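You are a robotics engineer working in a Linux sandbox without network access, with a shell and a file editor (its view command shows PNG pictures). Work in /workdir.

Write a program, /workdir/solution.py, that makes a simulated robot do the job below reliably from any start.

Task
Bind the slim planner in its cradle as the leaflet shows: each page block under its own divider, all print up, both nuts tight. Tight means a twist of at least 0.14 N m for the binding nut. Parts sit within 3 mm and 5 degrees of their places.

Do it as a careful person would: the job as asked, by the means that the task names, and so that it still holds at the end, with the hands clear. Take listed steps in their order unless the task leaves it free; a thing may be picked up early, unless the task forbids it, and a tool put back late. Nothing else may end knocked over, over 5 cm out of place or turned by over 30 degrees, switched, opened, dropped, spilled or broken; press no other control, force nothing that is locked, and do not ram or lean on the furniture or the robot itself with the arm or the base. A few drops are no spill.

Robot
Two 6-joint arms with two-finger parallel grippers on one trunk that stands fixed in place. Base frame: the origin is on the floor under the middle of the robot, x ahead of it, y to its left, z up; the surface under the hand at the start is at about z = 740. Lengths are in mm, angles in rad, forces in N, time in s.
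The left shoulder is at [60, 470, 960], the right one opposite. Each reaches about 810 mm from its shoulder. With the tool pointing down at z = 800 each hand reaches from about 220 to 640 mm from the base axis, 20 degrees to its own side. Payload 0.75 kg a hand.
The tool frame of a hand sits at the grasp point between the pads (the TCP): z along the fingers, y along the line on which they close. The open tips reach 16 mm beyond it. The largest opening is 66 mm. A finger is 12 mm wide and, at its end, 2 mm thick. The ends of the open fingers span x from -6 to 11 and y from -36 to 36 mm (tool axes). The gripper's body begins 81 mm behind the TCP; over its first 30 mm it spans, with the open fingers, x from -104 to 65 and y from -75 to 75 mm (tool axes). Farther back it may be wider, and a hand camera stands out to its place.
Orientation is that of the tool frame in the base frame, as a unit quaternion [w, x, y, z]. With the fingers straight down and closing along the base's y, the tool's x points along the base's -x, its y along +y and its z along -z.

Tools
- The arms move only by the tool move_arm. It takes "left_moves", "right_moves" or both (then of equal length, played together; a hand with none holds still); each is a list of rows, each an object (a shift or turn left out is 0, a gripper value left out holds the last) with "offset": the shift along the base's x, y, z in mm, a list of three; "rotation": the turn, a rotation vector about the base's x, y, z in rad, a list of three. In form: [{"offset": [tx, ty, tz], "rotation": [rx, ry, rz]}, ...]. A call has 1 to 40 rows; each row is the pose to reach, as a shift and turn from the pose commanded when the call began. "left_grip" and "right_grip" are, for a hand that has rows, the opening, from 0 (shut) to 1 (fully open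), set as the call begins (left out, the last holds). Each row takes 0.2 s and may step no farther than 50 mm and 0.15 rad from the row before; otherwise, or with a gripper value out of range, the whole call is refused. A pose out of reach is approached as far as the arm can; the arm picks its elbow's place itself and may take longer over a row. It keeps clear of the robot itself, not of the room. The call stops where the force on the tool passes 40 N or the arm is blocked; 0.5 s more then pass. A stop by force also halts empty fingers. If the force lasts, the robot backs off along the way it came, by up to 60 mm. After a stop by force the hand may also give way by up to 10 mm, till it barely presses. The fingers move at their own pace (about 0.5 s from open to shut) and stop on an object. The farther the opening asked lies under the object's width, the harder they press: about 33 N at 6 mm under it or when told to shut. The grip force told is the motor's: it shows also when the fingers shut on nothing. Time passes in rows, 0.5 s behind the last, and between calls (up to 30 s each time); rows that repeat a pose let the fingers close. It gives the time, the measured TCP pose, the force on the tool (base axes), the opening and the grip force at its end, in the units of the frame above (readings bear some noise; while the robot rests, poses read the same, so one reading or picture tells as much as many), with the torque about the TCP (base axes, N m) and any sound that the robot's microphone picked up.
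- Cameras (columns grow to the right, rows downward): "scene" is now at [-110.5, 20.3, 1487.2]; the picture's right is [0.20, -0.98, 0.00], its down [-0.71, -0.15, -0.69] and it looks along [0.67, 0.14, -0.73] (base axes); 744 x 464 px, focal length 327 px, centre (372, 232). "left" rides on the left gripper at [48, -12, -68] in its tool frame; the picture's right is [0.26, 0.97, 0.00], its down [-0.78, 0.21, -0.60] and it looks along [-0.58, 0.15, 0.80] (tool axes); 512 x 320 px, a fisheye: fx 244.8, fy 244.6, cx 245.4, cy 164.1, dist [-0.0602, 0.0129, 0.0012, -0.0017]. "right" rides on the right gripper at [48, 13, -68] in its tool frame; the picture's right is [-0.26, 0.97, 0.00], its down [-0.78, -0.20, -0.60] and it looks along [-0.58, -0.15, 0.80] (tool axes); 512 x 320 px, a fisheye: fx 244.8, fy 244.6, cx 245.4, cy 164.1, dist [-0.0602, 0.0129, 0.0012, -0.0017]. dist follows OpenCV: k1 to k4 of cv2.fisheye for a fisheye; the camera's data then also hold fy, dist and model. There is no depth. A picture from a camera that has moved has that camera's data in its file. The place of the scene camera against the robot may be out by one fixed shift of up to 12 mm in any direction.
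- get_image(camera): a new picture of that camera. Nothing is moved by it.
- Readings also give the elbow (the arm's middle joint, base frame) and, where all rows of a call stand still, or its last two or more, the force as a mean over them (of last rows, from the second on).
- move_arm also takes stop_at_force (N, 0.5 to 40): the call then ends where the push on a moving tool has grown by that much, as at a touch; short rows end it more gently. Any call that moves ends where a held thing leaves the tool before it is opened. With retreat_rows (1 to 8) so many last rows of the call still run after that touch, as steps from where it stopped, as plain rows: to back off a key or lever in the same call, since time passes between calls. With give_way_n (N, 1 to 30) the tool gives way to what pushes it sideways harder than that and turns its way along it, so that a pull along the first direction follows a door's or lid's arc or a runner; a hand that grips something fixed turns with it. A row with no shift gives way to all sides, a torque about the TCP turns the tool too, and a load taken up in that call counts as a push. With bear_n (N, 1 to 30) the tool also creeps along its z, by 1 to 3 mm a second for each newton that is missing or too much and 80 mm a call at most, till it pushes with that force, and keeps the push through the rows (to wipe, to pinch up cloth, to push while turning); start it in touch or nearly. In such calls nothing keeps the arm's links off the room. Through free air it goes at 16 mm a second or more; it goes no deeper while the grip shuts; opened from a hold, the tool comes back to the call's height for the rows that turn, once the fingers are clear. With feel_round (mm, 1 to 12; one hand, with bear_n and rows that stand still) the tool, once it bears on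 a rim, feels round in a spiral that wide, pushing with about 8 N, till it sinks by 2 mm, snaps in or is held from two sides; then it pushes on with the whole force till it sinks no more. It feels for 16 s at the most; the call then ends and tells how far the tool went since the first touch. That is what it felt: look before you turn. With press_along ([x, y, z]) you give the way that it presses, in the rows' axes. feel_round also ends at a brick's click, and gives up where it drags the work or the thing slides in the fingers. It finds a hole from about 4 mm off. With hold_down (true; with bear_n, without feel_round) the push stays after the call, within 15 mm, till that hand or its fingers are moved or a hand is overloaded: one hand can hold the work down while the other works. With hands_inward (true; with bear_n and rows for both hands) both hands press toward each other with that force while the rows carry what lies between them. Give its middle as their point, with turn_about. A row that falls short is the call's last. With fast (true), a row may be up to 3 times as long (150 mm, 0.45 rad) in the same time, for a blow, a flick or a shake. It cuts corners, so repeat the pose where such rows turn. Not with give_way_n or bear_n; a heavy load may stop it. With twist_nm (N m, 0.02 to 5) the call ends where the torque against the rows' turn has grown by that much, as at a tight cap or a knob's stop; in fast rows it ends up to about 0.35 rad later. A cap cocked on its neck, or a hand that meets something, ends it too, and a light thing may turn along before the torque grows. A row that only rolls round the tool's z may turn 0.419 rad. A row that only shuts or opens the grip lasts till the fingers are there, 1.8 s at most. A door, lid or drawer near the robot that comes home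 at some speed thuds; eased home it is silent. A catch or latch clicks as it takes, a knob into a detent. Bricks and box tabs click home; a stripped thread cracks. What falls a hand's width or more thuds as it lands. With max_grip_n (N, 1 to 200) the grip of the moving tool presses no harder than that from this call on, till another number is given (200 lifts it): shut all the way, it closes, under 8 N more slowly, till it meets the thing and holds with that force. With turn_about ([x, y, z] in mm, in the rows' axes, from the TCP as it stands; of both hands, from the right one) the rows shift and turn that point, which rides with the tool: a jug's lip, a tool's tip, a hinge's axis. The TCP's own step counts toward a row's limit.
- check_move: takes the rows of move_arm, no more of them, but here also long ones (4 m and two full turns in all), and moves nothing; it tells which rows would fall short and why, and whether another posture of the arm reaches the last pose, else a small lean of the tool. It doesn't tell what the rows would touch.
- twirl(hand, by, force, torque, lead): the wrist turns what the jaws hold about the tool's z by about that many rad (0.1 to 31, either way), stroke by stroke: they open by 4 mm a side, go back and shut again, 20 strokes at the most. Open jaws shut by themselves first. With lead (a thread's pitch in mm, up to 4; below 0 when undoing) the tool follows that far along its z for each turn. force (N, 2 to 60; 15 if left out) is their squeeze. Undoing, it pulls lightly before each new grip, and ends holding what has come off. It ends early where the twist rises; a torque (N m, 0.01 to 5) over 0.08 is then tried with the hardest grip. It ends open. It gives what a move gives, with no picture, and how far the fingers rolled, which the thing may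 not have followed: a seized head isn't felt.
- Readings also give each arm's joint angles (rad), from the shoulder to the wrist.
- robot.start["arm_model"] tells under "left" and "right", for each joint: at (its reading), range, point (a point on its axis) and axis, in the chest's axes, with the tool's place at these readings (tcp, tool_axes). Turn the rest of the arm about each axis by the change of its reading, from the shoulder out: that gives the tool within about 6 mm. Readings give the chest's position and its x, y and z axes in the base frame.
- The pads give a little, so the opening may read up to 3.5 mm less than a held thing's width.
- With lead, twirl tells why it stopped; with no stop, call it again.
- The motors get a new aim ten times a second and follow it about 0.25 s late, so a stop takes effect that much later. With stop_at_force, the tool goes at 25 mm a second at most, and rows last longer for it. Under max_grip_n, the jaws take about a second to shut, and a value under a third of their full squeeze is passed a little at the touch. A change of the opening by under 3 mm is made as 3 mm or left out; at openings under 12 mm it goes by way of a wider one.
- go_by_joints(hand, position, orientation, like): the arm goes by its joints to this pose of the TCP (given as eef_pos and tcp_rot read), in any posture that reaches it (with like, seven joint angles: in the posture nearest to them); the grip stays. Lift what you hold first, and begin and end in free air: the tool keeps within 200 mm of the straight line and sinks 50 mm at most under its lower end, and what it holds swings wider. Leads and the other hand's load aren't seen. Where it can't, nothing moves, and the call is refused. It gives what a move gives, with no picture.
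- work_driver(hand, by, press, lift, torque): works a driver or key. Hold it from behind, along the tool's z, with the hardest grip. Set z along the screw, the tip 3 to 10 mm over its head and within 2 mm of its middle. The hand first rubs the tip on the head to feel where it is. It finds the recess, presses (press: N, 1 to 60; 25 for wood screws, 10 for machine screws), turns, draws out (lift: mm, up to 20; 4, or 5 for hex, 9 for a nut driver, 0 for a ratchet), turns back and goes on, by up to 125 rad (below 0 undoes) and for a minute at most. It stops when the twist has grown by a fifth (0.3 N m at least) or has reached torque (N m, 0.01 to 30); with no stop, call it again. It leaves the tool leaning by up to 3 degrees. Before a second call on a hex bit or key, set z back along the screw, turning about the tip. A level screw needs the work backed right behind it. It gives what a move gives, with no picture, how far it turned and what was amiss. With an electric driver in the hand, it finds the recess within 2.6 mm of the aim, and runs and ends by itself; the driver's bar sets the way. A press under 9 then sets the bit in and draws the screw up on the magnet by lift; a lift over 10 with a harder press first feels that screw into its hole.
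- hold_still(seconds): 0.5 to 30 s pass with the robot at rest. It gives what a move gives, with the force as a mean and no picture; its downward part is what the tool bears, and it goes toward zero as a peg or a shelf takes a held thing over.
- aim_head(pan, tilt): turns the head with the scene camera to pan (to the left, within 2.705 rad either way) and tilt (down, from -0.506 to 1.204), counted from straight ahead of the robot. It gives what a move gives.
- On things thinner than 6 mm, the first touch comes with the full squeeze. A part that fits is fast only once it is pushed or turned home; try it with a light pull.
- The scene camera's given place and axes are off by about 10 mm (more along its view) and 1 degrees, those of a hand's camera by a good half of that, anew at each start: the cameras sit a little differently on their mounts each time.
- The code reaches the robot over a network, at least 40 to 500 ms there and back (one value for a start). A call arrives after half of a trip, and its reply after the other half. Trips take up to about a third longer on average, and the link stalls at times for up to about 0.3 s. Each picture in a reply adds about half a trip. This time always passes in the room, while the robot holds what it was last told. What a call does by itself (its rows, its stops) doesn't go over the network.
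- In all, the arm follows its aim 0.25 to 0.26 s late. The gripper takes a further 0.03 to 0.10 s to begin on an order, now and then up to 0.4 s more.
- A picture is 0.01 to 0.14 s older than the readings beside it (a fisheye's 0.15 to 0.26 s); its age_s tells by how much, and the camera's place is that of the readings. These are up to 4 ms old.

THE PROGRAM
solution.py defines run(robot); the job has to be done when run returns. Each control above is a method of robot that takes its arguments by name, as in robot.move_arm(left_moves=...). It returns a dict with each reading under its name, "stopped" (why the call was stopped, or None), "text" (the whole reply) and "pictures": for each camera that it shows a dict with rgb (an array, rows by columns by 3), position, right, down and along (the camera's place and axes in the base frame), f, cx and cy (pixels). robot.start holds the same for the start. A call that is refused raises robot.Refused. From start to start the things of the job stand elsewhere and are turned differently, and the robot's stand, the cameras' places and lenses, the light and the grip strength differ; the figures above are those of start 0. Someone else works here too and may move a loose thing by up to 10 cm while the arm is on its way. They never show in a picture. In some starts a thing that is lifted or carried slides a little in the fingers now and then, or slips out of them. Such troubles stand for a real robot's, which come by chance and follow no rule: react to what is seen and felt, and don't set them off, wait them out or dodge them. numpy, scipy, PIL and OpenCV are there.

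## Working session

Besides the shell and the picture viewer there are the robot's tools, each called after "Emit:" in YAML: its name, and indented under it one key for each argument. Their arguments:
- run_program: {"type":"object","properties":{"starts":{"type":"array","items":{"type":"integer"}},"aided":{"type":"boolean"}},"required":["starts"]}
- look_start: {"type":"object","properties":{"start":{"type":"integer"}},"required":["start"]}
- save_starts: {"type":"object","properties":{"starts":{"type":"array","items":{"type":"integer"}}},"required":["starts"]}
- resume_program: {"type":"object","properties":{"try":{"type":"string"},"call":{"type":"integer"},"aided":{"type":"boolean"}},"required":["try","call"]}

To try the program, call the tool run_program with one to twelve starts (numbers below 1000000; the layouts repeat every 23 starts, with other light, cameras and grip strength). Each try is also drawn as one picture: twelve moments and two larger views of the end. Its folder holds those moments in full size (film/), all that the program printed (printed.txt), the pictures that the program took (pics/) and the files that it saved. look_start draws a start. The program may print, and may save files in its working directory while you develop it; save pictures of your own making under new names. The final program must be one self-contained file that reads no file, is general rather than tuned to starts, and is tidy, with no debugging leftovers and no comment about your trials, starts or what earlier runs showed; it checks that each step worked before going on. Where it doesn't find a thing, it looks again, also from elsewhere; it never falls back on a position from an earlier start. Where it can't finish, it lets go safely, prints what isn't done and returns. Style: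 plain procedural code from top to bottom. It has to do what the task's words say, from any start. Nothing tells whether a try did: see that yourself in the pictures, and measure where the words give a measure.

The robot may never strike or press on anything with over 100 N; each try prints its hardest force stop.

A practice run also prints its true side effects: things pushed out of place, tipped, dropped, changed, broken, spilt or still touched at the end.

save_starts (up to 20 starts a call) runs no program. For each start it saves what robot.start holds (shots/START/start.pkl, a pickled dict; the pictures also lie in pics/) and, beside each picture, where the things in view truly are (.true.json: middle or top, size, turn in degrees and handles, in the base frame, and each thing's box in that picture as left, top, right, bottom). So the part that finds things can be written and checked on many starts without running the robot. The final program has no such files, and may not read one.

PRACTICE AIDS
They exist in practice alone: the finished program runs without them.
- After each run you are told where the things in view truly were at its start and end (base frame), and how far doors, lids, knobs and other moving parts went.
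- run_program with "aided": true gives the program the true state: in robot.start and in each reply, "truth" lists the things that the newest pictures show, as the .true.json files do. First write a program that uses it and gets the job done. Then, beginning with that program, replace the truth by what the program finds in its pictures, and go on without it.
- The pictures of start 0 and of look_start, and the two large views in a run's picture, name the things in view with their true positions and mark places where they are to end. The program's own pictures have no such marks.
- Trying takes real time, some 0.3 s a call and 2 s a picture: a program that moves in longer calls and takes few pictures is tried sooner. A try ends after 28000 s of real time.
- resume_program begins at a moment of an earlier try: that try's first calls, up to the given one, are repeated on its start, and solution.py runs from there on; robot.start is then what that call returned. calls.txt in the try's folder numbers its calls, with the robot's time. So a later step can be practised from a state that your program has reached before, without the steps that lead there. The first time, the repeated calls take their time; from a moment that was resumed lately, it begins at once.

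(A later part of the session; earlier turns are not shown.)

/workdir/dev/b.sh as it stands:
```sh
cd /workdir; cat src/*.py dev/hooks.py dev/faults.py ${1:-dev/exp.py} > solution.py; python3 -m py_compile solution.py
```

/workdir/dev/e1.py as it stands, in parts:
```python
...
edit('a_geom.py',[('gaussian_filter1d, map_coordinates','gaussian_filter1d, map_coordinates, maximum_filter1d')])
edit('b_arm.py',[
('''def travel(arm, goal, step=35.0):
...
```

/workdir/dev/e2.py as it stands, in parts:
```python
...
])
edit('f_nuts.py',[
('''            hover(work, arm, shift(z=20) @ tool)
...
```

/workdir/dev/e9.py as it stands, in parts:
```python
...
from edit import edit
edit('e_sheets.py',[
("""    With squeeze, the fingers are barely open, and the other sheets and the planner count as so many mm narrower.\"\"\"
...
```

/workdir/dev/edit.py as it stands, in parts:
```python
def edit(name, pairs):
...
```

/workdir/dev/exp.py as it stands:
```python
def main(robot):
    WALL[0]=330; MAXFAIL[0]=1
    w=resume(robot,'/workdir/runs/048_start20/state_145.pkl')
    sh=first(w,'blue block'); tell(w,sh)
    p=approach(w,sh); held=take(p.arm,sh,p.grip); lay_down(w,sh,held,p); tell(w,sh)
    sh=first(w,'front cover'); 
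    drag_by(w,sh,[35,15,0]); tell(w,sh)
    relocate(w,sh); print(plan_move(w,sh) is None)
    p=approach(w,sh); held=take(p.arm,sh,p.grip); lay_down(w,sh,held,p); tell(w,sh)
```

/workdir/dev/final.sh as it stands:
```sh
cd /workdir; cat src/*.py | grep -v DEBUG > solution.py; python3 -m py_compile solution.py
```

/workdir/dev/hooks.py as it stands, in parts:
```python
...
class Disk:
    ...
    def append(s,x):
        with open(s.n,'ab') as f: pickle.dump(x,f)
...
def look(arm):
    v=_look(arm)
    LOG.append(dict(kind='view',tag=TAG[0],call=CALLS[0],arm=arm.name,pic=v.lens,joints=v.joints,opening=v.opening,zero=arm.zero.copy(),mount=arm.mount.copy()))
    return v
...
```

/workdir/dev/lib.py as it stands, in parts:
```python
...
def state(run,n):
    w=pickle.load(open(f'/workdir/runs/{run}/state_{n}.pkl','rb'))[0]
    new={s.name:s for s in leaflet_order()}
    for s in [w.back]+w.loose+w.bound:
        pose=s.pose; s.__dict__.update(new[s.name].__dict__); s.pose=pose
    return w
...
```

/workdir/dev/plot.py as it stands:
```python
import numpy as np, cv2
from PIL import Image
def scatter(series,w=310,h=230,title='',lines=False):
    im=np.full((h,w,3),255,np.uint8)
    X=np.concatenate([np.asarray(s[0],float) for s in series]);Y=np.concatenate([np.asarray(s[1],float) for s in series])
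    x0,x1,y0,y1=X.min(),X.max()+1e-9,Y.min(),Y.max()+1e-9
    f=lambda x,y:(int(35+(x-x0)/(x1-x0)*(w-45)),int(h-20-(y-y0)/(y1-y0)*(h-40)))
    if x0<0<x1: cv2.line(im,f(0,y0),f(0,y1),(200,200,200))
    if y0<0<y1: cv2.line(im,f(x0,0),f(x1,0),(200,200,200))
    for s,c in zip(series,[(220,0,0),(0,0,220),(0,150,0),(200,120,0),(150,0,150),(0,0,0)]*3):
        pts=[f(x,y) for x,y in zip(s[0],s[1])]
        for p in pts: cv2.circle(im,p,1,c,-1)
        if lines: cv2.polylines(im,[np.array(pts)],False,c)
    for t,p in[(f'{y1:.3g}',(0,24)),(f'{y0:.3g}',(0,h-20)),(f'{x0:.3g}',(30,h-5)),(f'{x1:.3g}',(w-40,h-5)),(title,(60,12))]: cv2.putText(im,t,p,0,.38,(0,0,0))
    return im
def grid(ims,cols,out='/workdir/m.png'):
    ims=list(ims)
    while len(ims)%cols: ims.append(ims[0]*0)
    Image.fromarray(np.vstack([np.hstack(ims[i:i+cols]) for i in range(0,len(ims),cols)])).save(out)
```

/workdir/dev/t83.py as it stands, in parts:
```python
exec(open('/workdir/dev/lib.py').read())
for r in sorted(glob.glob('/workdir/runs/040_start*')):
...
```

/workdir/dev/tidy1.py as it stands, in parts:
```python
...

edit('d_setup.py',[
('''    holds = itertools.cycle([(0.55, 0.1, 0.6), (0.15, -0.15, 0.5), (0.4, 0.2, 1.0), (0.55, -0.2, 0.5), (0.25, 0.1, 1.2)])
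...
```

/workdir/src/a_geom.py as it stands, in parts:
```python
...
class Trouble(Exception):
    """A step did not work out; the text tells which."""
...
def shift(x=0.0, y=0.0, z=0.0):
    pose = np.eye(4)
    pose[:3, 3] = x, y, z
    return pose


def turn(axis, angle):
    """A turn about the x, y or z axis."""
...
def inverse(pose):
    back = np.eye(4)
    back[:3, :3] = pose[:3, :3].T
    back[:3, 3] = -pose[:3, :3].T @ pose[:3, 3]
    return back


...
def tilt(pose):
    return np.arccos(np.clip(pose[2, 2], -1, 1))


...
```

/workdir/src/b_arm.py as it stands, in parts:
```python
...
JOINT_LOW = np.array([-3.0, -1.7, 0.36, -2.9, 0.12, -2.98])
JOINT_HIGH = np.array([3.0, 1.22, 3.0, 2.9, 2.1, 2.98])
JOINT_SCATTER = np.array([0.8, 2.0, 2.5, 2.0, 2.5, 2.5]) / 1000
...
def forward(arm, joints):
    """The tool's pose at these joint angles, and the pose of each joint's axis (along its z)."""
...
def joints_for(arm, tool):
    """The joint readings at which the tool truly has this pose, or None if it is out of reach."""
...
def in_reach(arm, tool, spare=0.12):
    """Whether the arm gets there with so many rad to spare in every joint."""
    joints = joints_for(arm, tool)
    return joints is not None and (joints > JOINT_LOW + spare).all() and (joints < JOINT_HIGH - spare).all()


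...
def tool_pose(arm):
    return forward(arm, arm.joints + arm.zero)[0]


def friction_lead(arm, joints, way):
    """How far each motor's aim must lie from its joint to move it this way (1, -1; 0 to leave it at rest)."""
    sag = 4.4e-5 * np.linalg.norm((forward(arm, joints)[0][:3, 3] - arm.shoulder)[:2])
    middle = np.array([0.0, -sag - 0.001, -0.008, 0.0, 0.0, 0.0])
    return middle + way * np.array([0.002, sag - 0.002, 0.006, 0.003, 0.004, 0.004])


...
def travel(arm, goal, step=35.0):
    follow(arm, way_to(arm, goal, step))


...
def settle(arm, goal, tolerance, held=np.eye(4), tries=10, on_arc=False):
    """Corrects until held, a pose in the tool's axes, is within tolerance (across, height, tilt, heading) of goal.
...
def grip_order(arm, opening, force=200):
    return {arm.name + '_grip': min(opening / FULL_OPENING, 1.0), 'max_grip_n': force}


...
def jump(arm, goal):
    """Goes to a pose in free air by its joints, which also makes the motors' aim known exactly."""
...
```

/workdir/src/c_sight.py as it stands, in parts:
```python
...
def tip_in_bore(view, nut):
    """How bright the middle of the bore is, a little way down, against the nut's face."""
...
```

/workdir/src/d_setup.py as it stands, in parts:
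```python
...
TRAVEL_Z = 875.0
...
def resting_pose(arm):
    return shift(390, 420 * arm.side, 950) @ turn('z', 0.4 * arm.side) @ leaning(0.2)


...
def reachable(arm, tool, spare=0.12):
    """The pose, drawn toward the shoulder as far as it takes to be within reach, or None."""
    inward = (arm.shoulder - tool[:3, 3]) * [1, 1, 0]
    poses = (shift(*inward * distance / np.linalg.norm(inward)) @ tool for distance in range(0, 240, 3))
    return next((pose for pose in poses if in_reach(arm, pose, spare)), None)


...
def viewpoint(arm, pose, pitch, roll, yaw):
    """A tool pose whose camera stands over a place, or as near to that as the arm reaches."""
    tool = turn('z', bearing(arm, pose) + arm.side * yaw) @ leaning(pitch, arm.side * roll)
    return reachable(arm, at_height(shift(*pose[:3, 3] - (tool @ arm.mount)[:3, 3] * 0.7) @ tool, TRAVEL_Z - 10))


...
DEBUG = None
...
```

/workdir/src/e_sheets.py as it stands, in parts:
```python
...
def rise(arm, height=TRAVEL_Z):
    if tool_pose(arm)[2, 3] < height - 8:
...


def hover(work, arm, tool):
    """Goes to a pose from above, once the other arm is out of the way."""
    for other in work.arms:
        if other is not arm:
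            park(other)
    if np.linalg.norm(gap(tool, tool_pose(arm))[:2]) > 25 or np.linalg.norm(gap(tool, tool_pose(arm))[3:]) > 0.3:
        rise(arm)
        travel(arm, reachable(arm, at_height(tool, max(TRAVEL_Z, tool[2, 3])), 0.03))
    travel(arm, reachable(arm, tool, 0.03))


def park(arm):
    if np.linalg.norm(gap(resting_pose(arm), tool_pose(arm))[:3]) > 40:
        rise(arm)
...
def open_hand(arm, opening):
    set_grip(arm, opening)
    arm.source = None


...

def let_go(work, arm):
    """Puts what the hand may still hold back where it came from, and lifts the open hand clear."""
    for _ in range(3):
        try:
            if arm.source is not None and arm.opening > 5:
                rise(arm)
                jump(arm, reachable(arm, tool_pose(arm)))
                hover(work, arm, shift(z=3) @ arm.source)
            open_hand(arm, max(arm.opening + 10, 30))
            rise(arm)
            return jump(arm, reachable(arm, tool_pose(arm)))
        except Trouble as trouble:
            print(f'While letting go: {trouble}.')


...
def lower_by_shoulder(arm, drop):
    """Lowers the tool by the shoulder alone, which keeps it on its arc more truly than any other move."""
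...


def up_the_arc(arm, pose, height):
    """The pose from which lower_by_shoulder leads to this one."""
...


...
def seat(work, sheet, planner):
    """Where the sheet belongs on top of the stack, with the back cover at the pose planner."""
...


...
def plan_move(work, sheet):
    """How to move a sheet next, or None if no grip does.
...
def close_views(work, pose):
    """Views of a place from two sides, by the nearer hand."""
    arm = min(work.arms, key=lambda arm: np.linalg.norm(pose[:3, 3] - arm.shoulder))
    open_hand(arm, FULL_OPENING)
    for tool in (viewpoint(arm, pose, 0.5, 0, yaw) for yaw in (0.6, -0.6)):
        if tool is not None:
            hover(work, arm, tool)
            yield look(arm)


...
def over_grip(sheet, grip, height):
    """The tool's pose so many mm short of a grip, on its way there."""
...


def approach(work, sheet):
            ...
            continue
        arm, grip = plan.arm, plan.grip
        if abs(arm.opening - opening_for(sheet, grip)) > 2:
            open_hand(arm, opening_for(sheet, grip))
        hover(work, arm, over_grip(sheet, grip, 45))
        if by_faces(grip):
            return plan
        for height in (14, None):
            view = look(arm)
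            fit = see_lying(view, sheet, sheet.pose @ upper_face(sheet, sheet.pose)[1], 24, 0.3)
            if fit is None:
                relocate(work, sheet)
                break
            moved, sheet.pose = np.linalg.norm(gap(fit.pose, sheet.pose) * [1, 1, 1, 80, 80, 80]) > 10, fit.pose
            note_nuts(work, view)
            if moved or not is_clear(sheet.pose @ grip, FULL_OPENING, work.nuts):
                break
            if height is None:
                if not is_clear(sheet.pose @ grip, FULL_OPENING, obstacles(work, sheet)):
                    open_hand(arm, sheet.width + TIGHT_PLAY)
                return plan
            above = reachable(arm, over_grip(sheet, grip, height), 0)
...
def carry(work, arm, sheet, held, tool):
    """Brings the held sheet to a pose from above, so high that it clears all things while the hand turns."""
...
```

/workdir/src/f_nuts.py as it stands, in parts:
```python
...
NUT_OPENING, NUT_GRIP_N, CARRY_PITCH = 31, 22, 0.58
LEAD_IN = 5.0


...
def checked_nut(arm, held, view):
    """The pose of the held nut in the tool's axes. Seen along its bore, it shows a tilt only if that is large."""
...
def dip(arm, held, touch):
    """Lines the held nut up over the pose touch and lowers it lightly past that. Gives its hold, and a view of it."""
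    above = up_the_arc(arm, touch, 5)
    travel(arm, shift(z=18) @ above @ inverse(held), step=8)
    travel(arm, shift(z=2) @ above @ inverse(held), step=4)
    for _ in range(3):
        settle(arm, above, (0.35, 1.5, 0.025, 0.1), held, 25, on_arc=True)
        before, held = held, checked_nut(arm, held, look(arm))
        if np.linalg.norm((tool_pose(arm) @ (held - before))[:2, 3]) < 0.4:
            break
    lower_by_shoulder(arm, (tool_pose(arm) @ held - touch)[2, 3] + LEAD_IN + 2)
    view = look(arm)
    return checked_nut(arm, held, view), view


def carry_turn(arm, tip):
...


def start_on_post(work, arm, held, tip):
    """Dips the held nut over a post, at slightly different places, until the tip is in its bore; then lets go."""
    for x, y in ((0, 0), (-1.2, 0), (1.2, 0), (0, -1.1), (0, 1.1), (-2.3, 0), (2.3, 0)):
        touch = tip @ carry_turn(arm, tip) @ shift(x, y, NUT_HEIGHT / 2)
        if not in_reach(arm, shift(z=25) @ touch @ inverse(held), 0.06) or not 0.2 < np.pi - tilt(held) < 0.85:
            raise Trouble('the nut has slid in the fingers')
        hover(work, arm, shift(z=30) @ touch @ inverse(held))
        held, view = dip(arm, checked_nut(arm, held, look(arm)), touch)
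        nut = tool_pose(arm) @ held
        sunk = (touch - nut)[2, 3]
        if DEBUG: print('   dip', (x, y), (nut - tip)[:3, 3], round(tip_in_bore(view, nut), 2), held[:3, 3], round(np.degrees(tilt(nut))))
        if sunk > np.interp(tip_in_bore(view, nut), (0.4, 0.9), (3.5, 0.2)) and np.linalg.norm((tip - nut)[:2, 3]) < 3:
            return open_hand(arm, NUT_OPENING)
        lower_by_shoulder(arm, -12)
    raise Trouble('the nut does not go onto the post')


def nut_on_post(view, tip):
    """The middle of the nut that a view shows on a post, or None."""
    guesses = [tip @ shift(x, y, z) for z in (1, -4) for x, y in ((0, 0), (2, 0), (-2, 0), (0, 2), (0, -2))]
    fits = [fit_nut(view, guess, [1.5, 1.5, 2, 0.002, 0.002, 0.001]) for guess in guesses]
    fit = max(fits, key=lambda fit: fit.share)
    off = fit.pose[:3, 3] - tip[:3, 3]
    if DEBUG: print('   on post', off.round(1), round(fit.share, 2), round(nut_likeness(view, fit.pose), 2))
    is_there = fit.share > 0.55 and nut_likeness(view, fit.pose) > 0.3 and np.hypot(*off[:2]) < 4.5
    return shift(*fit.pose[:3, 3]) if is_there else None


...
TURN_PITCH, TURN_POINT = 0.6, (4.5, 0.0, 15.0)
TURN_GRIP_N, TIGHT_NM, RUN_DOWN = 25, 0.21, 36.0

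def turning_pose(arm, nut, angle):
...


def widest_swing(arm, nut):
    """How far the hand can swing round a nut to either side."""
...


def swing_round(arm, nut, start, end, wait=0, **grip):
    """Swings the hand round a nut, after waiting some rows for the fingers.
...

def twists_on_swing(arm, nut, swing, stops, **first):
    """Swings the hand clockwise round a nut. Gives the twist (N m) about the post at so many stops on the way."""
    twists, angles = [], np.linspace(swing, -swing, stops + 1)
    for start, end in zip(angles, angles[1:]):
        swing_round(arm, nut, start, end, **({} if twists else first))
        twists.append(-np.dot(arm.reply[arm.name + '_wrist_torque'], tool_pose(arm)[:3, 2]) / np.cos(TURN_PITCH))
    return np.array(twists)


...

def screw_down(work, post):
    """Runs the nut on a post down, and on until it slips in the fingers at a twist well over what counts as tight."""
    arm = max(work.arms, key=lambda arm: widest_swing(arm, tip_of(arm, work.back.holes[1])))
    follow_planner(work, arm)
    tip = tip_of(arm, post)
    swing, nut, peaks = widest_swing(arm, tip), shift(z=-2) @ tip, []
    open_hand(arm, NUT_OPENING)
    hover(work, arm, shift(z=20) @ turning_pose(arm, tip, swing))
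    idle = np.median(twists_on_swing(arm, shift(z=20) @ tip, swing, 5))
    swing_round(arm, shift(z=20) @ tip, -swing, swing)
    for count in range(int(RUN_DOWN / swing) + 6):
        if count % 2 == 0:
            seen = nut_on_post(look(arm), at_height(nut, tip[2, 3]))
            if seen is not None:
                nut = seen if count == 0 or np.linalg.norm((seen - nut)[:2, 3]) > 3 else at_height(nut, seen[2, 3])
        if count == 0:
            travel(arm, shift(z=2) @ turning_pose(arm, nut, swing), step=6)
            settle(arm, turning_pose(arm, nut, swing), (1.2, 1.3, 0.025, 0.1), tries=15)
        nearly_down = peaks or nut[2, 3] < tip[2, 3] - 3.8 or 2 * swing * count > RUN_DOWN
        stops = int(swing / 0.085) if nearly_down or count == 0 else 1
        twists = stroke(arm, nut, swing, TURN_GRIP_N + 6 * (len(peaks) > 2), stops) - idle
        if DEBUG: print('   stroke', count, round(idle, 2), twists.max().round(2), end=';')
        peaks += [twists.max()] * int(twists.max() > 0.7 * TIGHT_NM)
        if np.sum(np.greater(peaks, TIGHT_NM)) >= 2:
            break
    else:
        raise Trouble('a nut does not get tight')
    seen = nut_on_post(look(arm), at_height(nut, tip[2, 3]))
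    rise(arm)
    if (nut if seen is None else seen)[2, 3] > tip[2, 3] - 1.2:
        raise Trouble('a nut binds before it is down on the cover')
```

```bash
cd /workdir && cat > dev/e10.py <<'E'
import sys; sys.path.insert(0,'/workdir/dev')
from edit import edit
edit('b_arm.py',[
("JOINT_HIGH = np.array([3.0, 1.22, 3.0, 2.9, 2.1, 2.98])","JOINT_HIGH = np.array([3.0, 1.22, 2.35, 2.9, 2.1, 2.98])  # the elbow's limit keeps the hand off the shoulder"),
('''    """Whether the arm gets there with so many rad to spare in every joint."""
    joints = joints_for(arm, tool)
    return joints is not None and (joints > JOINT_LOW + spare).all() and (joints < JOINT_HIGH - spare).all()
''','''    """Whether the arm gets there with so many rad to spare in every joint, and not by tipping its wrist over."""
    joints = joints_for(arm, tool)
    if joints is None or (abs(joints[3]) > 1.4 and joints[4] < 0.6):
        return False
    return (joints > JOINT_LOW + spare).all() and (joints < JOINT_HIGH - spare).all()
''')])
edit('d_setup.py',[
('''    """The pose, drawn toward the shoulder as far as it takes to be within reach, or None."""
    inward = (arm.shoulder - tool[:3, 3]) * [1, 1, 0]
    poses = (shift(*inward * distance / np.linalg.norm(inward)) @ tool for distance in range(0, 240, 3))
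''','''    """The pose, shifted toward the shoulder or from it as far as it takes to be within reach; or None."""
    inward, distances = (arm.shoulder - tool[:3, 3]) * [1, 1, 0], sorted(range(-120, 240, 3), key=abs)
    poses = (shift(*inward * distance / np.linalg.norm(inward)) @ tool for distance in distances)
''')])
edit('e_sheets.py',[
('''def let_go(work, arm):
''','''def lift_clear(arm):
    """Lifts the hand and makes the motors' aim known again: where it is or, failing that, at its resting place."""
    try:
        rise(arm)
        jump(arm, reachable(arm, tool_pose(arm)))
    except Trouble:
        if tool_pose(arm)[2, 3] < TRAVEL_Z - 25:
            raise
        jump(arm, resting_pose(arm))


def let_go(work, arm):
'''),
('''                rise(arm)
                jump(arm, reachable(arm, tool_pose(arm)))
                hover(work, arm, shift(z=3) @ arm.source)
            open_hand(arm, max(arm.opening + 10, 30))
            rise(arm)
            return jump(arm, reachable(arm, tool_pose(arm)))
''','''                lift_clear(arm)
                hover(work, arm, shift(z=3) @ arm.source)
            open_hand(arm, max(arm.opening + 10, 30))
            return lift_clear(arm)
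'''),
('''    """Views of a place from two sides, by the nearer hand."""''','''    """Views of a place from several sides, by the nearer hand."""'''),
('''    for tool in (viewpoint(arm, pose, 0.5, 0, yaw) for yaw in (0.6, -0.6)):
''','''    near = np.linalg.norm((pose[:3, 3] - arm.shoulder)[:2]) < 400
    for tool in (viewpoint(arm, pose, 0.5, 0, yaw) for yaw in ((1.6, -1.6, np.pi) if near else (0.6, -0.6))):
'''),
])
edit('f_nuts.py',[
("LEAD_IN = 5.0\n","LEAD_IN, BRIGHT_TIP = 5.0, 0.8\n"),
('''    above = up_the_arc(arm, touch, 5)
    travel(arm, shift(z=18) @ above @ inverse(held), step=8)
''','''    above = up_the_arc(arm, touch, 7.5)
    travel(arm, shift(z=16) @ above @ inverse(held), step=8)
'''),
('''        before, held = held, checked_nut(arm, held, look(arm))
        if np.linalg.norm((tool_pose(arm) @ (held - before))[:2, 3]) < 0.4:
            break
''','''        view = look(arm)
        before, held = held, checked_nut(arm, held, view)
        slid = np.linalg.norm((tool_pose(arm) @ (held - before))[:2, 3]) > 0.4
        if not slid or tip_in_bore(view, tool_pose(arm) @ held) > BRIGHT_TIP:
            break
'''),
(('''def start_on_post(work, arm, held, tip):''','''def nut_on_post(view, tip):'''),
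'''def start_on_post(work, arm, held, tip):
    """Dips the held nut over a post, at slightly different places, until the tip is in its bore; then lets go.

    A nut that may be on the post is not taken back to where it came from, as it would lift the planner."""
    for x, y in ((0, 0), (-1.2, 0), (1.2, 0), (0, -1.1), (0, 1.1), (-2.3, 0), (2.3, 0)):
        touch = tip @ carry_turn(arm, tip) @ shift(x, y, NUT_HEIGHT / 2)
        if not in_reach(arm, shift(z=25) @ touch @ inverse(held), 0.06) or not 0.2 < np.pi - tilt(held) < 0.85:
            raise Trouble('the nut has slid in the fingers')
        hover(work, arm, shift(z=30) @ touch @ inverse(held))
        held = checked_nut(arm, held, look(arm))
        source, arm.source = arm.source, None
        held, view = dip(arm, held, touch)
        nut = tool_pose(arm) @ held
        brightness, off = tip_in_bore(view, nut), (nut - touch)[:3, 3]
        if DEBUG: print('   dip', (x, y), (nut - tip)[:3, 3], round(brightness, 2), held[:3, 3], round(np.degrees(tilt(nut))))
        sunk = -off[2] > np.interp(brightness, (0.4, BRIGHT_TIP), (3.5, 0.8)) and np.hypot(*(nut - tip)[:2, 3]) < 3
        if sunk or brightness > BRIGHT_TIP:
            return open_hand(arm, NUT_OPENING)
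        lower_by_shoulder(arm, -12)
        arm.source = source
    raise Trouble('the nut does not go onto the post')


'''),
("TURN_GRIP_N, TIGHT_NM, RUN_DOWN = 25, 0.21, 36.0","RUN_GRIP_N, TIGHT_GRIP_N = 25, 31\nTIGHT_NM, RUN_DOWN = 0.23, 32.0"),
(('''def twists_on_swing(''','''def screw_down('''),
'''def twists_on_swing(arm, nut, swing, stops, most=np.inf, **first):
    """Swings the hand clockwise round a nut, and reads the twist (N m) about the post at so many stops on the way.

    Ends early at a twist over most. Gives the twists, and the angle at which it ended."""
    twists, angles = [], np.linspace(swing, -swing, stops + 1)
    for start, end in zip(angles, angles[1:]):
        swing_round(arm, nut, start, end, **({} if twists else first))
        twists.append(-np.dot(arm.reply[arm.name + '_wrist_torque'], tool_pose(arm)[:3, 2]) / np.cos(TURN_PITCH))
        if twists[-1] > most:
            break
    return twists, end


def stroke(arm, nut, swing, idle, carefully):
    """Grips the nut and turns it by one swing, bearing down so as not to lift the planner; lets go and swings back.

    A careful stroke ends as soon as the nut is tight. Gives the most twist beyond idle, that of a swing in the air."""
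    stops, force = (int(swing / 0.085), TIGHT_GRIP_N) if carefully else (1, RUN_GRIP_N)
    settle(arm, turning_pose(arm, nut, swing), (2.5, 2.5, 0.05, 0.2))
    twists, end = twists_on_swing(arm, shift(z=-2.5) @ nut, swing, stops, idle + TIGHT_NM, wait=4,
                                  **grip_order(arm, 0, force))
    if DEBUG: print(np.round(100 * (np.array(twists) - idle)).astype(int), arm.opening, end=' ')
    if not 15 < arm.opening < 22:
        raise Trouble('the fingers missed the nut')
    swing_round(arm, nut, end, swing, wait=5 if carefully else 2, **grip_order(arm, NUT_OPENING))
    return max(twists) - idle


'''),
('''    """Runs the nut on a post down, and on until it slips in the fingers at a twist well over what counts as tight."""''',
 '''    """Runs the nut on a post down, and on until two strokes have met a twist well over what counts as tight."""'''),
("swing, nut, peaks = widest_swing(arm, tip), shift(z=-2) @ tip, []","swing, nut, twists = widest_swing(arm, tip), shift(z=-2) @ tip, []"),
("idle = np.median(twists_on_swing(arm, shift(z=20) @ tip, swing, 5))","idle = np.median(twists_on_swing(arm, shift(z=20) @ tip, swing, 5)[0])"),
(('''        nearly_down = peaks or''','''    else:
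        raise Trouble('a nut does not get tight')'''),
'''        nearly_down = nut[2, 3] < tip[2, 3] - 3.8 or 2 * swing * count > RUN_DOWN
        twists.append(stroke(arm, nut, swing, idle, count == 0 or nearly_down or max(twists) > 0.7 * TIGHT_NM))
        if DEBUG: print('   stroke', count, round(idle, 2), round(twists[-1], 2), end=';')
        if np.sum(np.greater(twists, TIGHT_NM)) >= 2:
            break
'''),
])
E
cat dev/edit.py; python3 dev/e10.py && sh dev/final.sh && python3 dev/lint.py; grep -hv DEBUG src/*.py | awk 'length>120'; sed -n '/^def start_on_post/,/^def nut_on_post/p;/^def twists_on_swing/,$p' src/f_nuts.py; cat dev/full.py
```

```text
def edit(name, pairs):
    p='/workdir/src/'+name; t=open(p).read()
    for a,b in pairs:
        if isinstance(a,tuple):
            i=t.index(a[0]); j=t.index(a[1],i); t=t[:i]+b+t[j:]
        else:
            assert t.count(a)==1,(name,t.count(a),a)
            t=t.replace(a,b)
    open(p,'w').write(t)
unused globals ['run']
def start_on_post(work, arm, held, tip):
    """Dips the held nut over a post, at slightly different places, until the tip is in its bore; then lets go.

    A nut that may be on the post is not taken back to where it came from, as it would lift the planner."""
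    for x, y in ((0, 0), (-1.2, 0), (1.2, 0), (0, -1.1), (0, 1.1), (-2.3, 0), (2.3, 0)):
        touch = tip @ carry_turn(arm, tip) @ shift(x, y, NUT_HEIGHT / 2)
        if not in_reach(arm, shift(z=25) @ touch @ inverse(held), 0.06) or not 0.2 < np.pi - tilt(held) < 0.85:
            raise Trouble('the nut has slid in the fingers')
        hover(work, arm, shift(z=30) @ touch @ inverse(held))
        held = checked_nut(arm, held, look(arm))
        source, arm.source = arm.source, None
        held, view = dip(arm, held, touch)
        nut = tool_pose(arm) @ held
        brightness, off = tip_in_bore(view, nut), (nut - touch)[:3, 3]
        if DEBUG: print('   dip', (x, y), (nut - tip)[:3, 3], round(brightness, 2), held[:3, 3], round(np.degrees(tilt(nut))))
        sunk = -off[2] > np.interp(brightness, (0.4, BRIGHT_TIP), (3.5, 0.8)) and np.hypot(*(nut - tip)[:2, 3]) < 3
        if sunk or brightness > BRIGHT_TIP:
            return open_hand(arm, NUT_OPENING)
        lower_by_shoulder(arm, -12)
        arm.source = source
    raise Trouble('the nut does not go onto the post')


def nut_on_post(view, tip):
def twists_on_swing(arm, nut, swing, stops, most=np.inf, **first):
    """Swings the hand clockwise round a nut, and reads the twist (N m) about the post at so many stops on the way.

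    Ends early at a twist over most. Gives the twists, and the angle at which it ended."""
    twists, angles = [], np.linspace(swing, -swing, stops + 1)
    for start, end in zip(angles, angles[1:]):
        swing_round(arm, nut, start, end, **({} if twists else first))
        twists.append(-np.dot(arm.reply[arm.name + '_wrist_torque'], tool_pose(arm)[:3, 2]) / np.cos(TURN_PITCH))
        if twists[-1] > most:
            break
    return twists, end


def stroke(arm, nut, swing, idle, carefully):
    """Grips the nut and turns it by one swing, bearing down so as not to lift the planner; lets go and swings back.

    A careful stroke ends as soon as the nut is tight. Gives the most twist beyond idle, that of a swing in the air."""
    stops, force = (int(swing / 0.085), TIGHT_GRIP_N) if carefully else (1, RUN_GRIP_N)
    settle(arm, turning_pose(arm, nut, swing), (2.5, 2.5, 0.05, 0.2))
    twists, end = twists_on_swing(arm, shift(z=-2.5) @ nut, swing, stops, idle + TIGHT_NM, wait=4,
                                  **grip_order(arm, 0, force))
    if DEBUG: print(np.round(100 * (np.array(twists) - idle)).astype(int), arm.opening, end=' ')
    if not 15 < arm.opening < 22:
        raise Trouble('the fingers missed the nut')
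    swing_round(arm, nut, end, swing, wait=5 if carefully else 2, **grip_order(arm, NUT_OPENING))
    return max(twists) - idle


def screw_down(work, post):
    """Runs the nut on a post down, and on until two strokes have met a twist well over what counts as tight."""
    arm = max(work.arms, key=lambda arm: widest_swing(arm, tip_of(arm, work.back.holes[1])))
    follow_planner(work, arm)
    tip = tip_of(arm, post)
    swing, nut, twists = widest_swing(arm, tip), shift(z=-2) @ tip, []
    open_hand(arm, NUT_OPENING)
    hover(work, arm, shift(z=20) @ turning_pose(arm, tip, swing))
    idle = np.median(twists_on_swing(arm, shift(z=20) @ tip, swing, 5)[0])
    swing_round(arm, shift(z=20) @ tip, -swing, swing)
    for count in range(int(RUN_DOWN / swing) + 6):
        if count % 2 == 0:
            seen = nut_on_post(look(arm), at_height(nut, tip[2, 3]))
            if seen is not None:
                nut = seen if count == 0 or np.linalg.norm((seen - nut)[:2, 3]) > 3 else at_height(nut, seen[2, 3])
        if count == 0:
            travel(arm, shift(z=2) @ turning_pose(arm, nut, swing), step=6)
            settle(arm, turning_pose(arm, nut, swing), (1.2, 1.3, 0.025, 0.1), tries=15)
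        nearly_down = nut[2, 3] < tip[2, 3] - 3.8 or 2 * swing * count > RUN_DOWN
        twists.append(stroke(arm, nut, swing, idle, count == 0 or nearly_down or max(twists) > 0.7 * TIGHT_NM))
        if DEBUG: print('   stroke', count, round(idle, 2), round(twists[-1], 2), end=';')
        if np.sum(np.greater(twists, TIGHT_NM)) >= 2:
            break
    else:
        raise Trouble('a nut does not get tight')
    seen = nut_on_post(look(arm), at_height(nut, tip[2, 3]))
    rise(arm)
    if (nut if seen is None else seen)[2, 3] > tip[2, 3] - 1.2:
        raise Trouble('a nut binds before it is down on the cover')
def main(robot):
    global DEBUG; DEBUG=cal_debug
    job(robot)
    print('SUMMARY calls',CALLS[0])
```

```bash
cd /workdir && cat > dev/t84.py <<'E'
exec(open('/workdir/dev/lib.py').read())
w=state('040_start20',130)
for i in range(6): w.bound.append(w.loose.pop(0))
sh=w.loose[0]; LOGS=[]
def send(arm,aims,**k):
    J=np.array(aims); LOGS.extend((arm,j) for j in J)
    arm.joints=J[-1]-friction_lead(arm,J[-1],0); arm.aim=J[-1]
def look(arm): return tool_pose(arm)@arm.mount
def stats():
    r=min(np.hypot(*(forward(a,j)[0][:2,3]-a.shoulder[:2])) for a,j in LOGS); J=np.array([j for a,j in LOGS]); LOGS.clear()
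    return f'r{r:.0f} j5 {J[:,4].min():.2f} j4 {np.abs(J[:,3]).max():.1f}'
for x,y in ((325,274),(345,220),(300,350),(330,100),(350,-220),(300,-300)):
    for a in w.arms: a.joints=a.aim=joints_for(a,resting_pose(a))
    sh.pose=shift(x,y,747)
    print((x,y),'views',[ (v[:2,3]-[x,y]).round().tolist() for v in close_views(w,sh.pose)],stats())
    out=[]
    for yaw in range(-180,180,45):
        sh.pose=shift(x,y,747)@turn('z',np.radians(yaw-3))
        next(close_views(w,sh.pose)); LOGS.clear()
        pl=plan_move(w,sh)
        if pl is None: out.append(f'{yaw}:None'); continue
        try:
            hover(w,pl.arm,over_grip(sh,pl.grip,45)); travel(pl.arm,sh.pose@pl.grip); rise(pl.arm)
            if pl.rest is None: hover(w,pl.arm,seat(w,sh,w.back.pose)@shift(z=40)@pl.grip)
            else: carry(w,pl.arm,sh,inverse(pl.grip),shift(z=35)@pl.tool)
            out.append(f"{yaw}:{pl.arm.name[0]}{'P' if pl.rest is None else 'R'} {stats()}")
        except Trouble as e: out.append(f'{yaw}:{e}')
    print('   ',' | '.join(out))
E
timeout 280 python3 dev/t84.py
```

```text
(325, 274) views [[-1.0, 7.0], [-2.0, -6.0], [-7.0, 0.0]] r238 j5 0.92 j4 0.6
    -180:lP r294 j5 1.05 j4 0.5 | -135:lP r251 j5 0.88 j4 0.6 | -90:lP r244 j5 0.42 j4 0.9 | -45:lR r324 j5 1.09 j4 0.5 | 0:lR r294 j5 1.09 j4 0.5 | 45:lP r328 j5 0.70 j4 0.8 | 90:lP r330 j5 1.03 j4 0.5 | 135:lP r324 j5 1.05 j4 0.5
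(345, 220) views [[-0.0, 7.0], [-2.0, -6.0], [-6.0, 1.0]] r288 j5 0.93 j4 0.6
    -180:lP r339 j5 1.05 j4 0.5 | -135:lP r295 j5 0.93 j4 0.6 | -90:lP r267 j5 0.51 j4 1.2 | -45:lR r371 j5 1.14 j4 0.5 | 0:lP r378 j5 0.34 j4 0.8 | 45:lP r378 j5 0.81 j4 0.7 | 90:lP r380 j5 1.05 j4 0.5 | 135:lP r371 j5 1.05 j4 0.5
(300, 350) views [[8.0, 1.0], [27.0, -18.0], [-7.0, -1.0]] r199 j5 0.91 j4 0.6
    -180:lP r246 j5 1.04 j4 0.5 | -135:lP r205 j5 0.85 j4 0.6 | -90:lR r268 j5 0.46 j4 0.7 | -45:lR r270 j5 1.04 j4 0.5 | 0:lR r246 j5 1.04 j4 0.5 | 45:lR r205 j5 0.85 j4 0.6 | 90:lP r268 j5 0.86 j4 0.6 | 135:lP r270 j5 1.04 j4 0.5
(330, 100) views [[5.0, 4.0], [2.0, -4.0]] r276 j5 0.57 j4 0.7
    -180:lR r454 j5 0.46 j4 0.9 | -135:lP r326 j5 0.61 j4 0.7 | -90:lP r282 j5 0.43 j4 1.1 | -45:lP r457 j5 0.29 j4 0.6 | 0:lP r454 j5 0.57 j4 0.9 | 45:lP r457 j5 0.61 j4 0.6 | 90:lP r457 j5 0.61 j4 0.6 | 135:lR r446 j5 0.29 j4 0.6
(350, -220) views [[-0.0, -6.0], [-2.0, 4.0], [-4.0, -1.0]] r290 j5 0.96 j4 0.6
    -180:rP r336 j5 1.14 j4 0.6 | -135:rP r372 j5 1.14 j4 0.6 | -90:rP r386 j5 1.14 j4 0.6 | -45:rP r387 j5 0.90 j4 0.7 | 0:rP r385 j5 0.47 j4 1.3 | 45:rR r372 j5 1.17 j4 0.6 | 90:rP r264 j5 0.49 j4 1.2 | 135:rP r291 j5 0.92 j4 0.6
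(300, -300) views [[-1.0, -6.0], [-1.0, 4.0], [-5.0, -0.0]] r201 j5 0.95 j4 0.6
    -180:rP r254 j5 1.09 j4 0.6 | -135:rP r287 j5 1.09 j4 0.6 | -90:rP r299 j5 1.03 j4 0.6 | -45:rP r300 j5 0.73 j4 0.9 | 0:rR r254 j5 1.09 j4 0.6 | 45:rR r287 j5 1.09 j4 0.6 | 90:rR r299 j5 0.52 j4 0.8 | 135:rP r208 j5 0.83 j4 0.6
```

```bash
cd /workdir && sh dev/b.sh dev/full.py
```

```text
(no output)
```

Emit:
run_program:
  starts: [115,117,120]

```text
start 115: the program ran to its end; ended at 1732 s after 1135 calls; force stops 0; side effects: none; picture: runs/056_start115/film.png
truly, at the start (base frame, mm): page block middle [480.0, -207.0, 760.0], turned -90.0 degrees; tab divider middle [480.0, 299.0, 758.0], turned -90.0 degrees; page block middle [622.0, 270.0, 760.0], turned 0.0 degrees; tab divider middle [480.0, -121.0, 758.0], turned -90.0 degrees; page block middle [480.0, 213.0, 760.0], turned -90.0 degrees; tab divider middle [480.0, -301.0, 758.0], turned -90.0 degrees; page block middle [622.0, 80.0, 760.0], turned 0.0 degrees; tab divider middle [480.0, 119.0, 758.0], turned -90.0 degrees; planner front cover middle [625.0, -110.0, 758.0], turned 0.0 degrees; binding nut middle [674.0, -305.0, 754.0], turned 144.0 degrees; binding nut middle [579.0, -237.0, 754.0], turned -172.0 degrees; planner back cover middle [485.0, 0.0, 788.0], turned -90.0 degrees; binding board middle [525.0, 0.0, 753.0], turned -90.0 degrees
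truly, at the end (base frame, mm): page block middle [490.0, 2.0, 771.0], turned -90.0 degrees; tab divider middle [491.0, -2.0, 776.0], turned -90.0 degrees; page block middle [491.0, 2.0, 780.0], turned -90.0 degrees; tab divider middle [491.0, -2.0, 785.0], turned -90.0 degrees; page block middle [490.0, 2.0, 789.0], turned -90.0 degrees; tab divider middle [490.0, -2.0, 794.0], turned -90.0 degrees; page block middle [490.0, 2.0, 798.0], turned -90.0 degrees; tab divider middle [490.0, -2.0, 803.0], turned -90.0 degrees; planner front cover middle [489.0, -2.0, 805.0], turned -90.0 degrees; binding nut middle [440.0, 20.0, 815.0], turned -174.0 degrees; binding nut middle [540.0, 19.0, 813.0], turned 162.0 degrees; caddy middle [335.0, -730.0, 757.0], turned -90.0 degrees; burnisher middle [185.0, -690.0, 752.0], turned -86.0 degrees
.
.
.
[1033] Trying again: a nut binds before it is down on the cover.
[1070] Trying again: a nut binds before it is down on the cover.
Stopped: a nut binds before it is down on the cover. Not done: tightening the nuts.
SUMMARY calls 1135
END calls 1135 rss 209 cpu 58 wall 3330 recoveries 5

start 117: the program ran to its end; ended at 2146 s after 1106 calls; force stops 0; side effects: none; picture: runs/056_start117/film.png
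truly, at the start (base frame, mm): page block middle [480.0, -207.0, 760.0], turned -90.0 degrees; tab divider middle [480.0, 299.0, 758.0], turned -90.0 degrees; page block middle [622.0, 270.0, 760.0], turned 0.0 degrees; tab divider middle [480.0, -121.0, 758.0], turned -90.0 degrees; page block middle [480.0, 213.0, 760.0], turned -90.0 degrees; tab divider middle [480.0, -301.0, 758.0], turned -90.0 degrees; page block middle [622.0, 80.0, 760.0], turned 0.0 degrees; tab divider middle [480.0, 119.0, 758.0], turned -90.0 degrees; planner front cover middle [625.0, -110.0, 758.0], turned 0.0 degrees; binding nut middle [648.0, -253.0, 754.0], turned 8.0 degrees; binding nut middle [646.0, -388.0, 750.0], turned -145.0 degrees; caddy middle [335.0, -730.0, 757.0], turned -90.0 degrees; burnisher middle [185.0, -690.0, 752.0], turned -86.0 degrees; planner back cover middle [485.0, 0.0, 788.0], turned -90.0 degrees; binding board middle [525.0, 0.0, 753.0], turned -90.0 degrees
truly, at the end (base frame, mm): page block middle [487.0, 3.0, 769.0], turned -91.0 degrees; tab divider middle [487.0, -1.0, 774.0], turned -91.0 degrees; page block middle [486.0, 3.0, 778.0], turned -91.0 degrees; tab divider middle [487.0, -1.0, 783.0], turned -91.0 degrees; page block middle [486.0, 3.0, 787.0], turned -91.0 degrees; tab divider middle [487.0, -1.0, 792.0], turned -91.0 degrees; page block middle [486.0, 3.0, 796.0], turned -91.0 degrees; tab divider middle [487.0, -1.0, 801.0], turned -90.0 degrees; planner front cover middle [486.0, 0.0, 803.0], turned -90.0 degrees; binding nut middle [536.0, 20.0, 810.0], turned 14.0 degrees; binding nut middle [436.0, 21.0, 810.0], turned 25.0 degrees; caddy middle [335.0, -730.0, 757.0], turned -90.0 degrees; burnisher middle [185.0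, -690.0, 752.0], turned -86.0 degrees
The planner is bound.
SUMMARY calls 1106
END calls 1106 rss 210 cpu 61 wall 4141 recoveries 0

start 120: the program ran to its end; ended at 2081 s after 1132 calls; force stops 0; side effects: none; picture: runs/056_start120/film.png
truly, at the start (base frame, mm): page block middle [480.0, -207.0, 760.0], turned -90.0 degrees; tab divider middle [480.0, 299.0, 758.0], turned -90.0 degrees; page block middle [622.0, 270.0, 760.0], turned 0.0 degrees; tab divider middle [480.0, -121.0, 758.0], turned -90.0 degrees; page block middle [480.0, 213.0, 760.0], turned -90.0 degrees; tab divider middle [480.0, -301.0, 758.0], turned -90.0 degrees; page block middle [622.0, 80.0, 760.0], turned 0.0 degrees; tab divider middle [480.0, 119.0, 758.0], turned -90.0 degrees; planner front cover middle [625.0, -110.0, 758.0], turned 0.0 degrees; binding nut middle [668.0, -295.0, 754.0], turned -22.0 degrees; binding nut middle [593.0, -393.0, 745.0], turned 144.0 degrees; planner back cover middle [485.0, 0.0, 788.0], turned -90.0 degrees; binding board middle [525.0, 0.0, 753.0], turned -90.0 degrees
truly, at the end (base frame, mm): page block middle [487.0, 2.0, 769.0], turned -91.0 degrees; tab divider middle [487.0, -2.0, 774.0], turned -91.0 degrees; page block middle [488.0, 3.0, 778.0], turned -90.0 degrees; tab divider middle [487.0, -1.0, 783.0], turned -90.0 degrees; page block middle [487.0, 3.0, 787.0], turned -90.0 degrees; tab divider middle [487.0, -1.0, 792.0], turned -90.0 degrees; page block middle [487.0, 3.0, 796.0], turned -91.0 degrees; tab divider middle [487.0, -1.0, 801.0], turned -91.0 degrees; planner front cover middle [487.0, -1.0, 803.0], turned -91.0 degrees; binding nut middle [537.0, 19.0, 810.0], turned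 -38.0 degrees; binding nut middle [437.0, 20.0, 810.0], turned 71.0 degrees; caddy middle [335.0, -730.0, 757.0], turned -90.0 degrees; burnisher middle [185.0, -690.0, 752.0], turned -86.0 degrees
.
The planner is bound.
SUMMARY calls 1132
END calls 1132 rss 209 cpu 61 wall 4197 recoveries 1
```

```bash
cd /workdir; ls src; wc -l src/*.py; ls runs/056_start115 | head -30; grep -n -i "stroke\|on post\|planner\|bind\|recover" runs/056_start115/trace.txt | head -150 | cut -c1-220
```

```text
a_geom.py
b_arm.py
c_sight.py
d_setup.py
e_sheets.py
f_nuts.py
g_job.py
   89 src/a_geom.py
  222 src/b_arm.py
  492 src/c_sight.py
  135 src/d_setup.py
  641 src/e_sheets.py
  332 src/f_nuts.py
   63 src/g_job.py
 1974 total
aims.pks
calls.txt
film
film.png
log.pks
moves.pks
pics
printed.txt
solution.py
state_1037.pkl
state_1074.pkl
state_1082.pkl
state_130.pkl
state_177.pkl
state_221.pkl
state_304.pkl
state_352.pkl
state_394.pkl
state_436.pkl
state_515.pkl
state_559.pkl
state_633.pkl
state_690.pkl
state_744.pkl
state_906.pkl
state_913.pkl
state_949.pkl
state_985.pkl
state_993.pkl
trace.txt
4:  [121] see_planner [-0.51  0.25  0.12  0.    0.    0.02]
5:  [130] see_planner [-0.25 -0.26  0.7   0.    0.    0.01]
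55:   on post [-0.7 -0.5 -4.1] 0.33 -0.88
59:   on post [-0.5 -0.6  3.2] 1.0 0.76
61:   on post [-1.  -0.9 -4.3] 0.29 -1.11
65:   on post [ 0.2 -0.9  3.2] 1.0 0.79
67:  [754] see_planner [ 0.28 -1.26 -2.67  0.    0.   -0.42]
68:   on post [-0.5 -1.1  1.9] 0.88 0.71
69:[-3  2 -3 -1 -3  2 -5 -1 -4  3] 18.6    stroke 0 -0.02 0.03;[5] 17.7    stroke 1 -0.02 0.05;   on post [0.5 0.3 1. ] 0.75 0.75
70:[4] 17.8    stroke 2 -0.02 0.04;[-3] 17.8    stroke 3 -0.02 -0.03;   on post [1.7 0.1 0.4] 0.76 0.76
71:[-4] 17.8    stroke 4 -0.02 -0.04;[1] 17.8    stroke 5 -0.02 0.01;   on post [ 0.9 -0.2  0.2] 0.83 0.74
72:[2] 17.8    stroke 6 -0.02 0.02;[6] 17.8    stroke 7 -0.02 0.06;   on post [ 2.2 -0.3 -0.5] 0.88 0.72
73:[-5] 17.7    stroke 8 -0.02 -0.05;[0] 17.8    stroke 9 -0.02 -0.0;   on post [ 1.3 -0.8 -0.2] 0.76 0.73
74:[6] 17.8    stroke 10 -0.02 0.06;[0] 17.8    stroke 11 -0.02 -0.0;   on post [ 1.2 -0.1 -1. ] 0.8 0.72
75:[4] 17.8    stroke 12 -0.02 0.04;[0] 17.8    stroke 13 -0.02 0.0;   on post [ 2.9 -0.3 -2.1] 0.85 0.73
76:[4] 17.7    stroke 14 -0.02 0.04;[-1] 17.7    stroke 15 -0.02 -0.01;   on post [ 2.3 -0.8 -2.1] 0.9 0.71
77:[-7] 17.7    stroke 16 -0.02 -0.07;[7] 17.7    stroke 17 -0.02 0.07;   on post [ 1.2 -0.8 -1.6] 0.73 0.72
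78:[-2] 17.8    stroke 18 -0.02 -0.02;[ 1 -2  0 -1  1  0 -6  3  0  2] 17.6    stroke 19 -0.02 0.03;   on post [ 2.6  0.1 -3.7] 0.8 0.7
79:[-7  3  8  4 -7 -6 -5 -1 -6 -3] 17.6    stroke 20 -0.02 0.08;[  0  -3 -10  -3  -8   2  -3   2   0   3] 17.6    stroke 21 -0.02 0.03;   on post [ 2.1 -1.1 -3.2] 0.73 0.64
80:[ 4 -6 -1  0 -6 -1 -4 -6  1  8] 17.6    stroke 22 -0.02 0.08;[-6 -3  4 -2 -4  5  7 10 13 32] 17.7    stroke 23 -0.02 0.32;   on post [ 3.  -1.1 -3.7] 0.65 0.59
81:[34] 17.8    stroke 24 -0.02 0.34;   on post [-1.3 -0.3  0.4] 0.63 0.61
82:[902] Trying again: a nut binds before it is down on the cover.
84:   on post [ 1.9 -2.   2. ] 1.0 0.73
86:  [923] see_planner [ 3.18 -1.53 -0.19  0.    0.   -0.55]
87:   on post [-1.4 -0.5  0.3] 0.76 0.53
88:[32] 17.7    stroke 0 -0.02 0.32;[26] 17.6    stroke 1 -0.02 0.26;   on post [ 0.1 -0.2  0.3] 0.69 0.56
89:[945] Trying again: a nut binds before it is down on the cover.
91:  [958] see_planner [ 0.72 -0.21 -0.26  0.    0.    0.  ]
92:   on post [-1.1 -0.6  0.6] 0.71 0.53
93:[23 23] 17.9    stroke 0 0.0 0.23;[-12  36] 17.8    stroke 1 0.0 0.36;   on post [ 0.2 -0.   0.6] 0.61 0.6
94:[981] Trying again: a nut binds before it is down on the cover.
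96:   on post [-0.6 -0.2  2.2] 1.0 0.75
98:  [1003] see_planner [ 1.17 -0.2  -0.26  0.    0.   -0.  ]
99:   on post [-0.8 -0.7  0.7] 0.75 0.53
100:[-10  22  18  18  18   7  -3 -15  20  24] 18.5    stroke 0 -0.02 0.24;[30] 18.6    stroke 1 -0.02 0.3;   on post [ 2.3  0.3 -0.3] 0.63 0.58
101:[1033] Trying again: a nut binds before it is down on the cover.
103:  [1046] see_planner [ 1.95 -0.24 -0.35  0.    0.   -0.03]
104:   on post [-0.4 -0.7  0.9] 0.75 0.53
105:[23] 18.6    stroke 0 -0.02 0.23;[24] 18.5    stroke 1 -0.02 0.24;   on post [ 0.3 -0.2  0.4] 0.66 0.61
106:[1070] Trying again: a nut binds before it is down on the cover.
108:   on post [ 0.8 -0.4  1.8] 1.0 0.73
110:  [1092] see_planner [ 2.29 -0.28 -0.35  0.    0.   -0.04]
111:   on post [-1.7 -0.3  0.6] 0.71 0.5
112:[ 17   2  -9  10  19  13  -3 -20  21] 17.8    stroke 0 -0.02 0.21;[26] 18.5    stroke 1 -0.02 0.26;   on post [ 1.3  0.  -0.2] 0.58 0.63
113:[20 10 -1 -2 25] 18.1    stroke 2 -0.02 0.25;   on post [ 1.  -0.3  0.1] 0.58 0.59
114:Stopped: a nut binds before it is down on the cover. Not done: tightening the nuts.
116:END calls 1135 rss 209 cpu 58 wall 3330 recoveries 5
```

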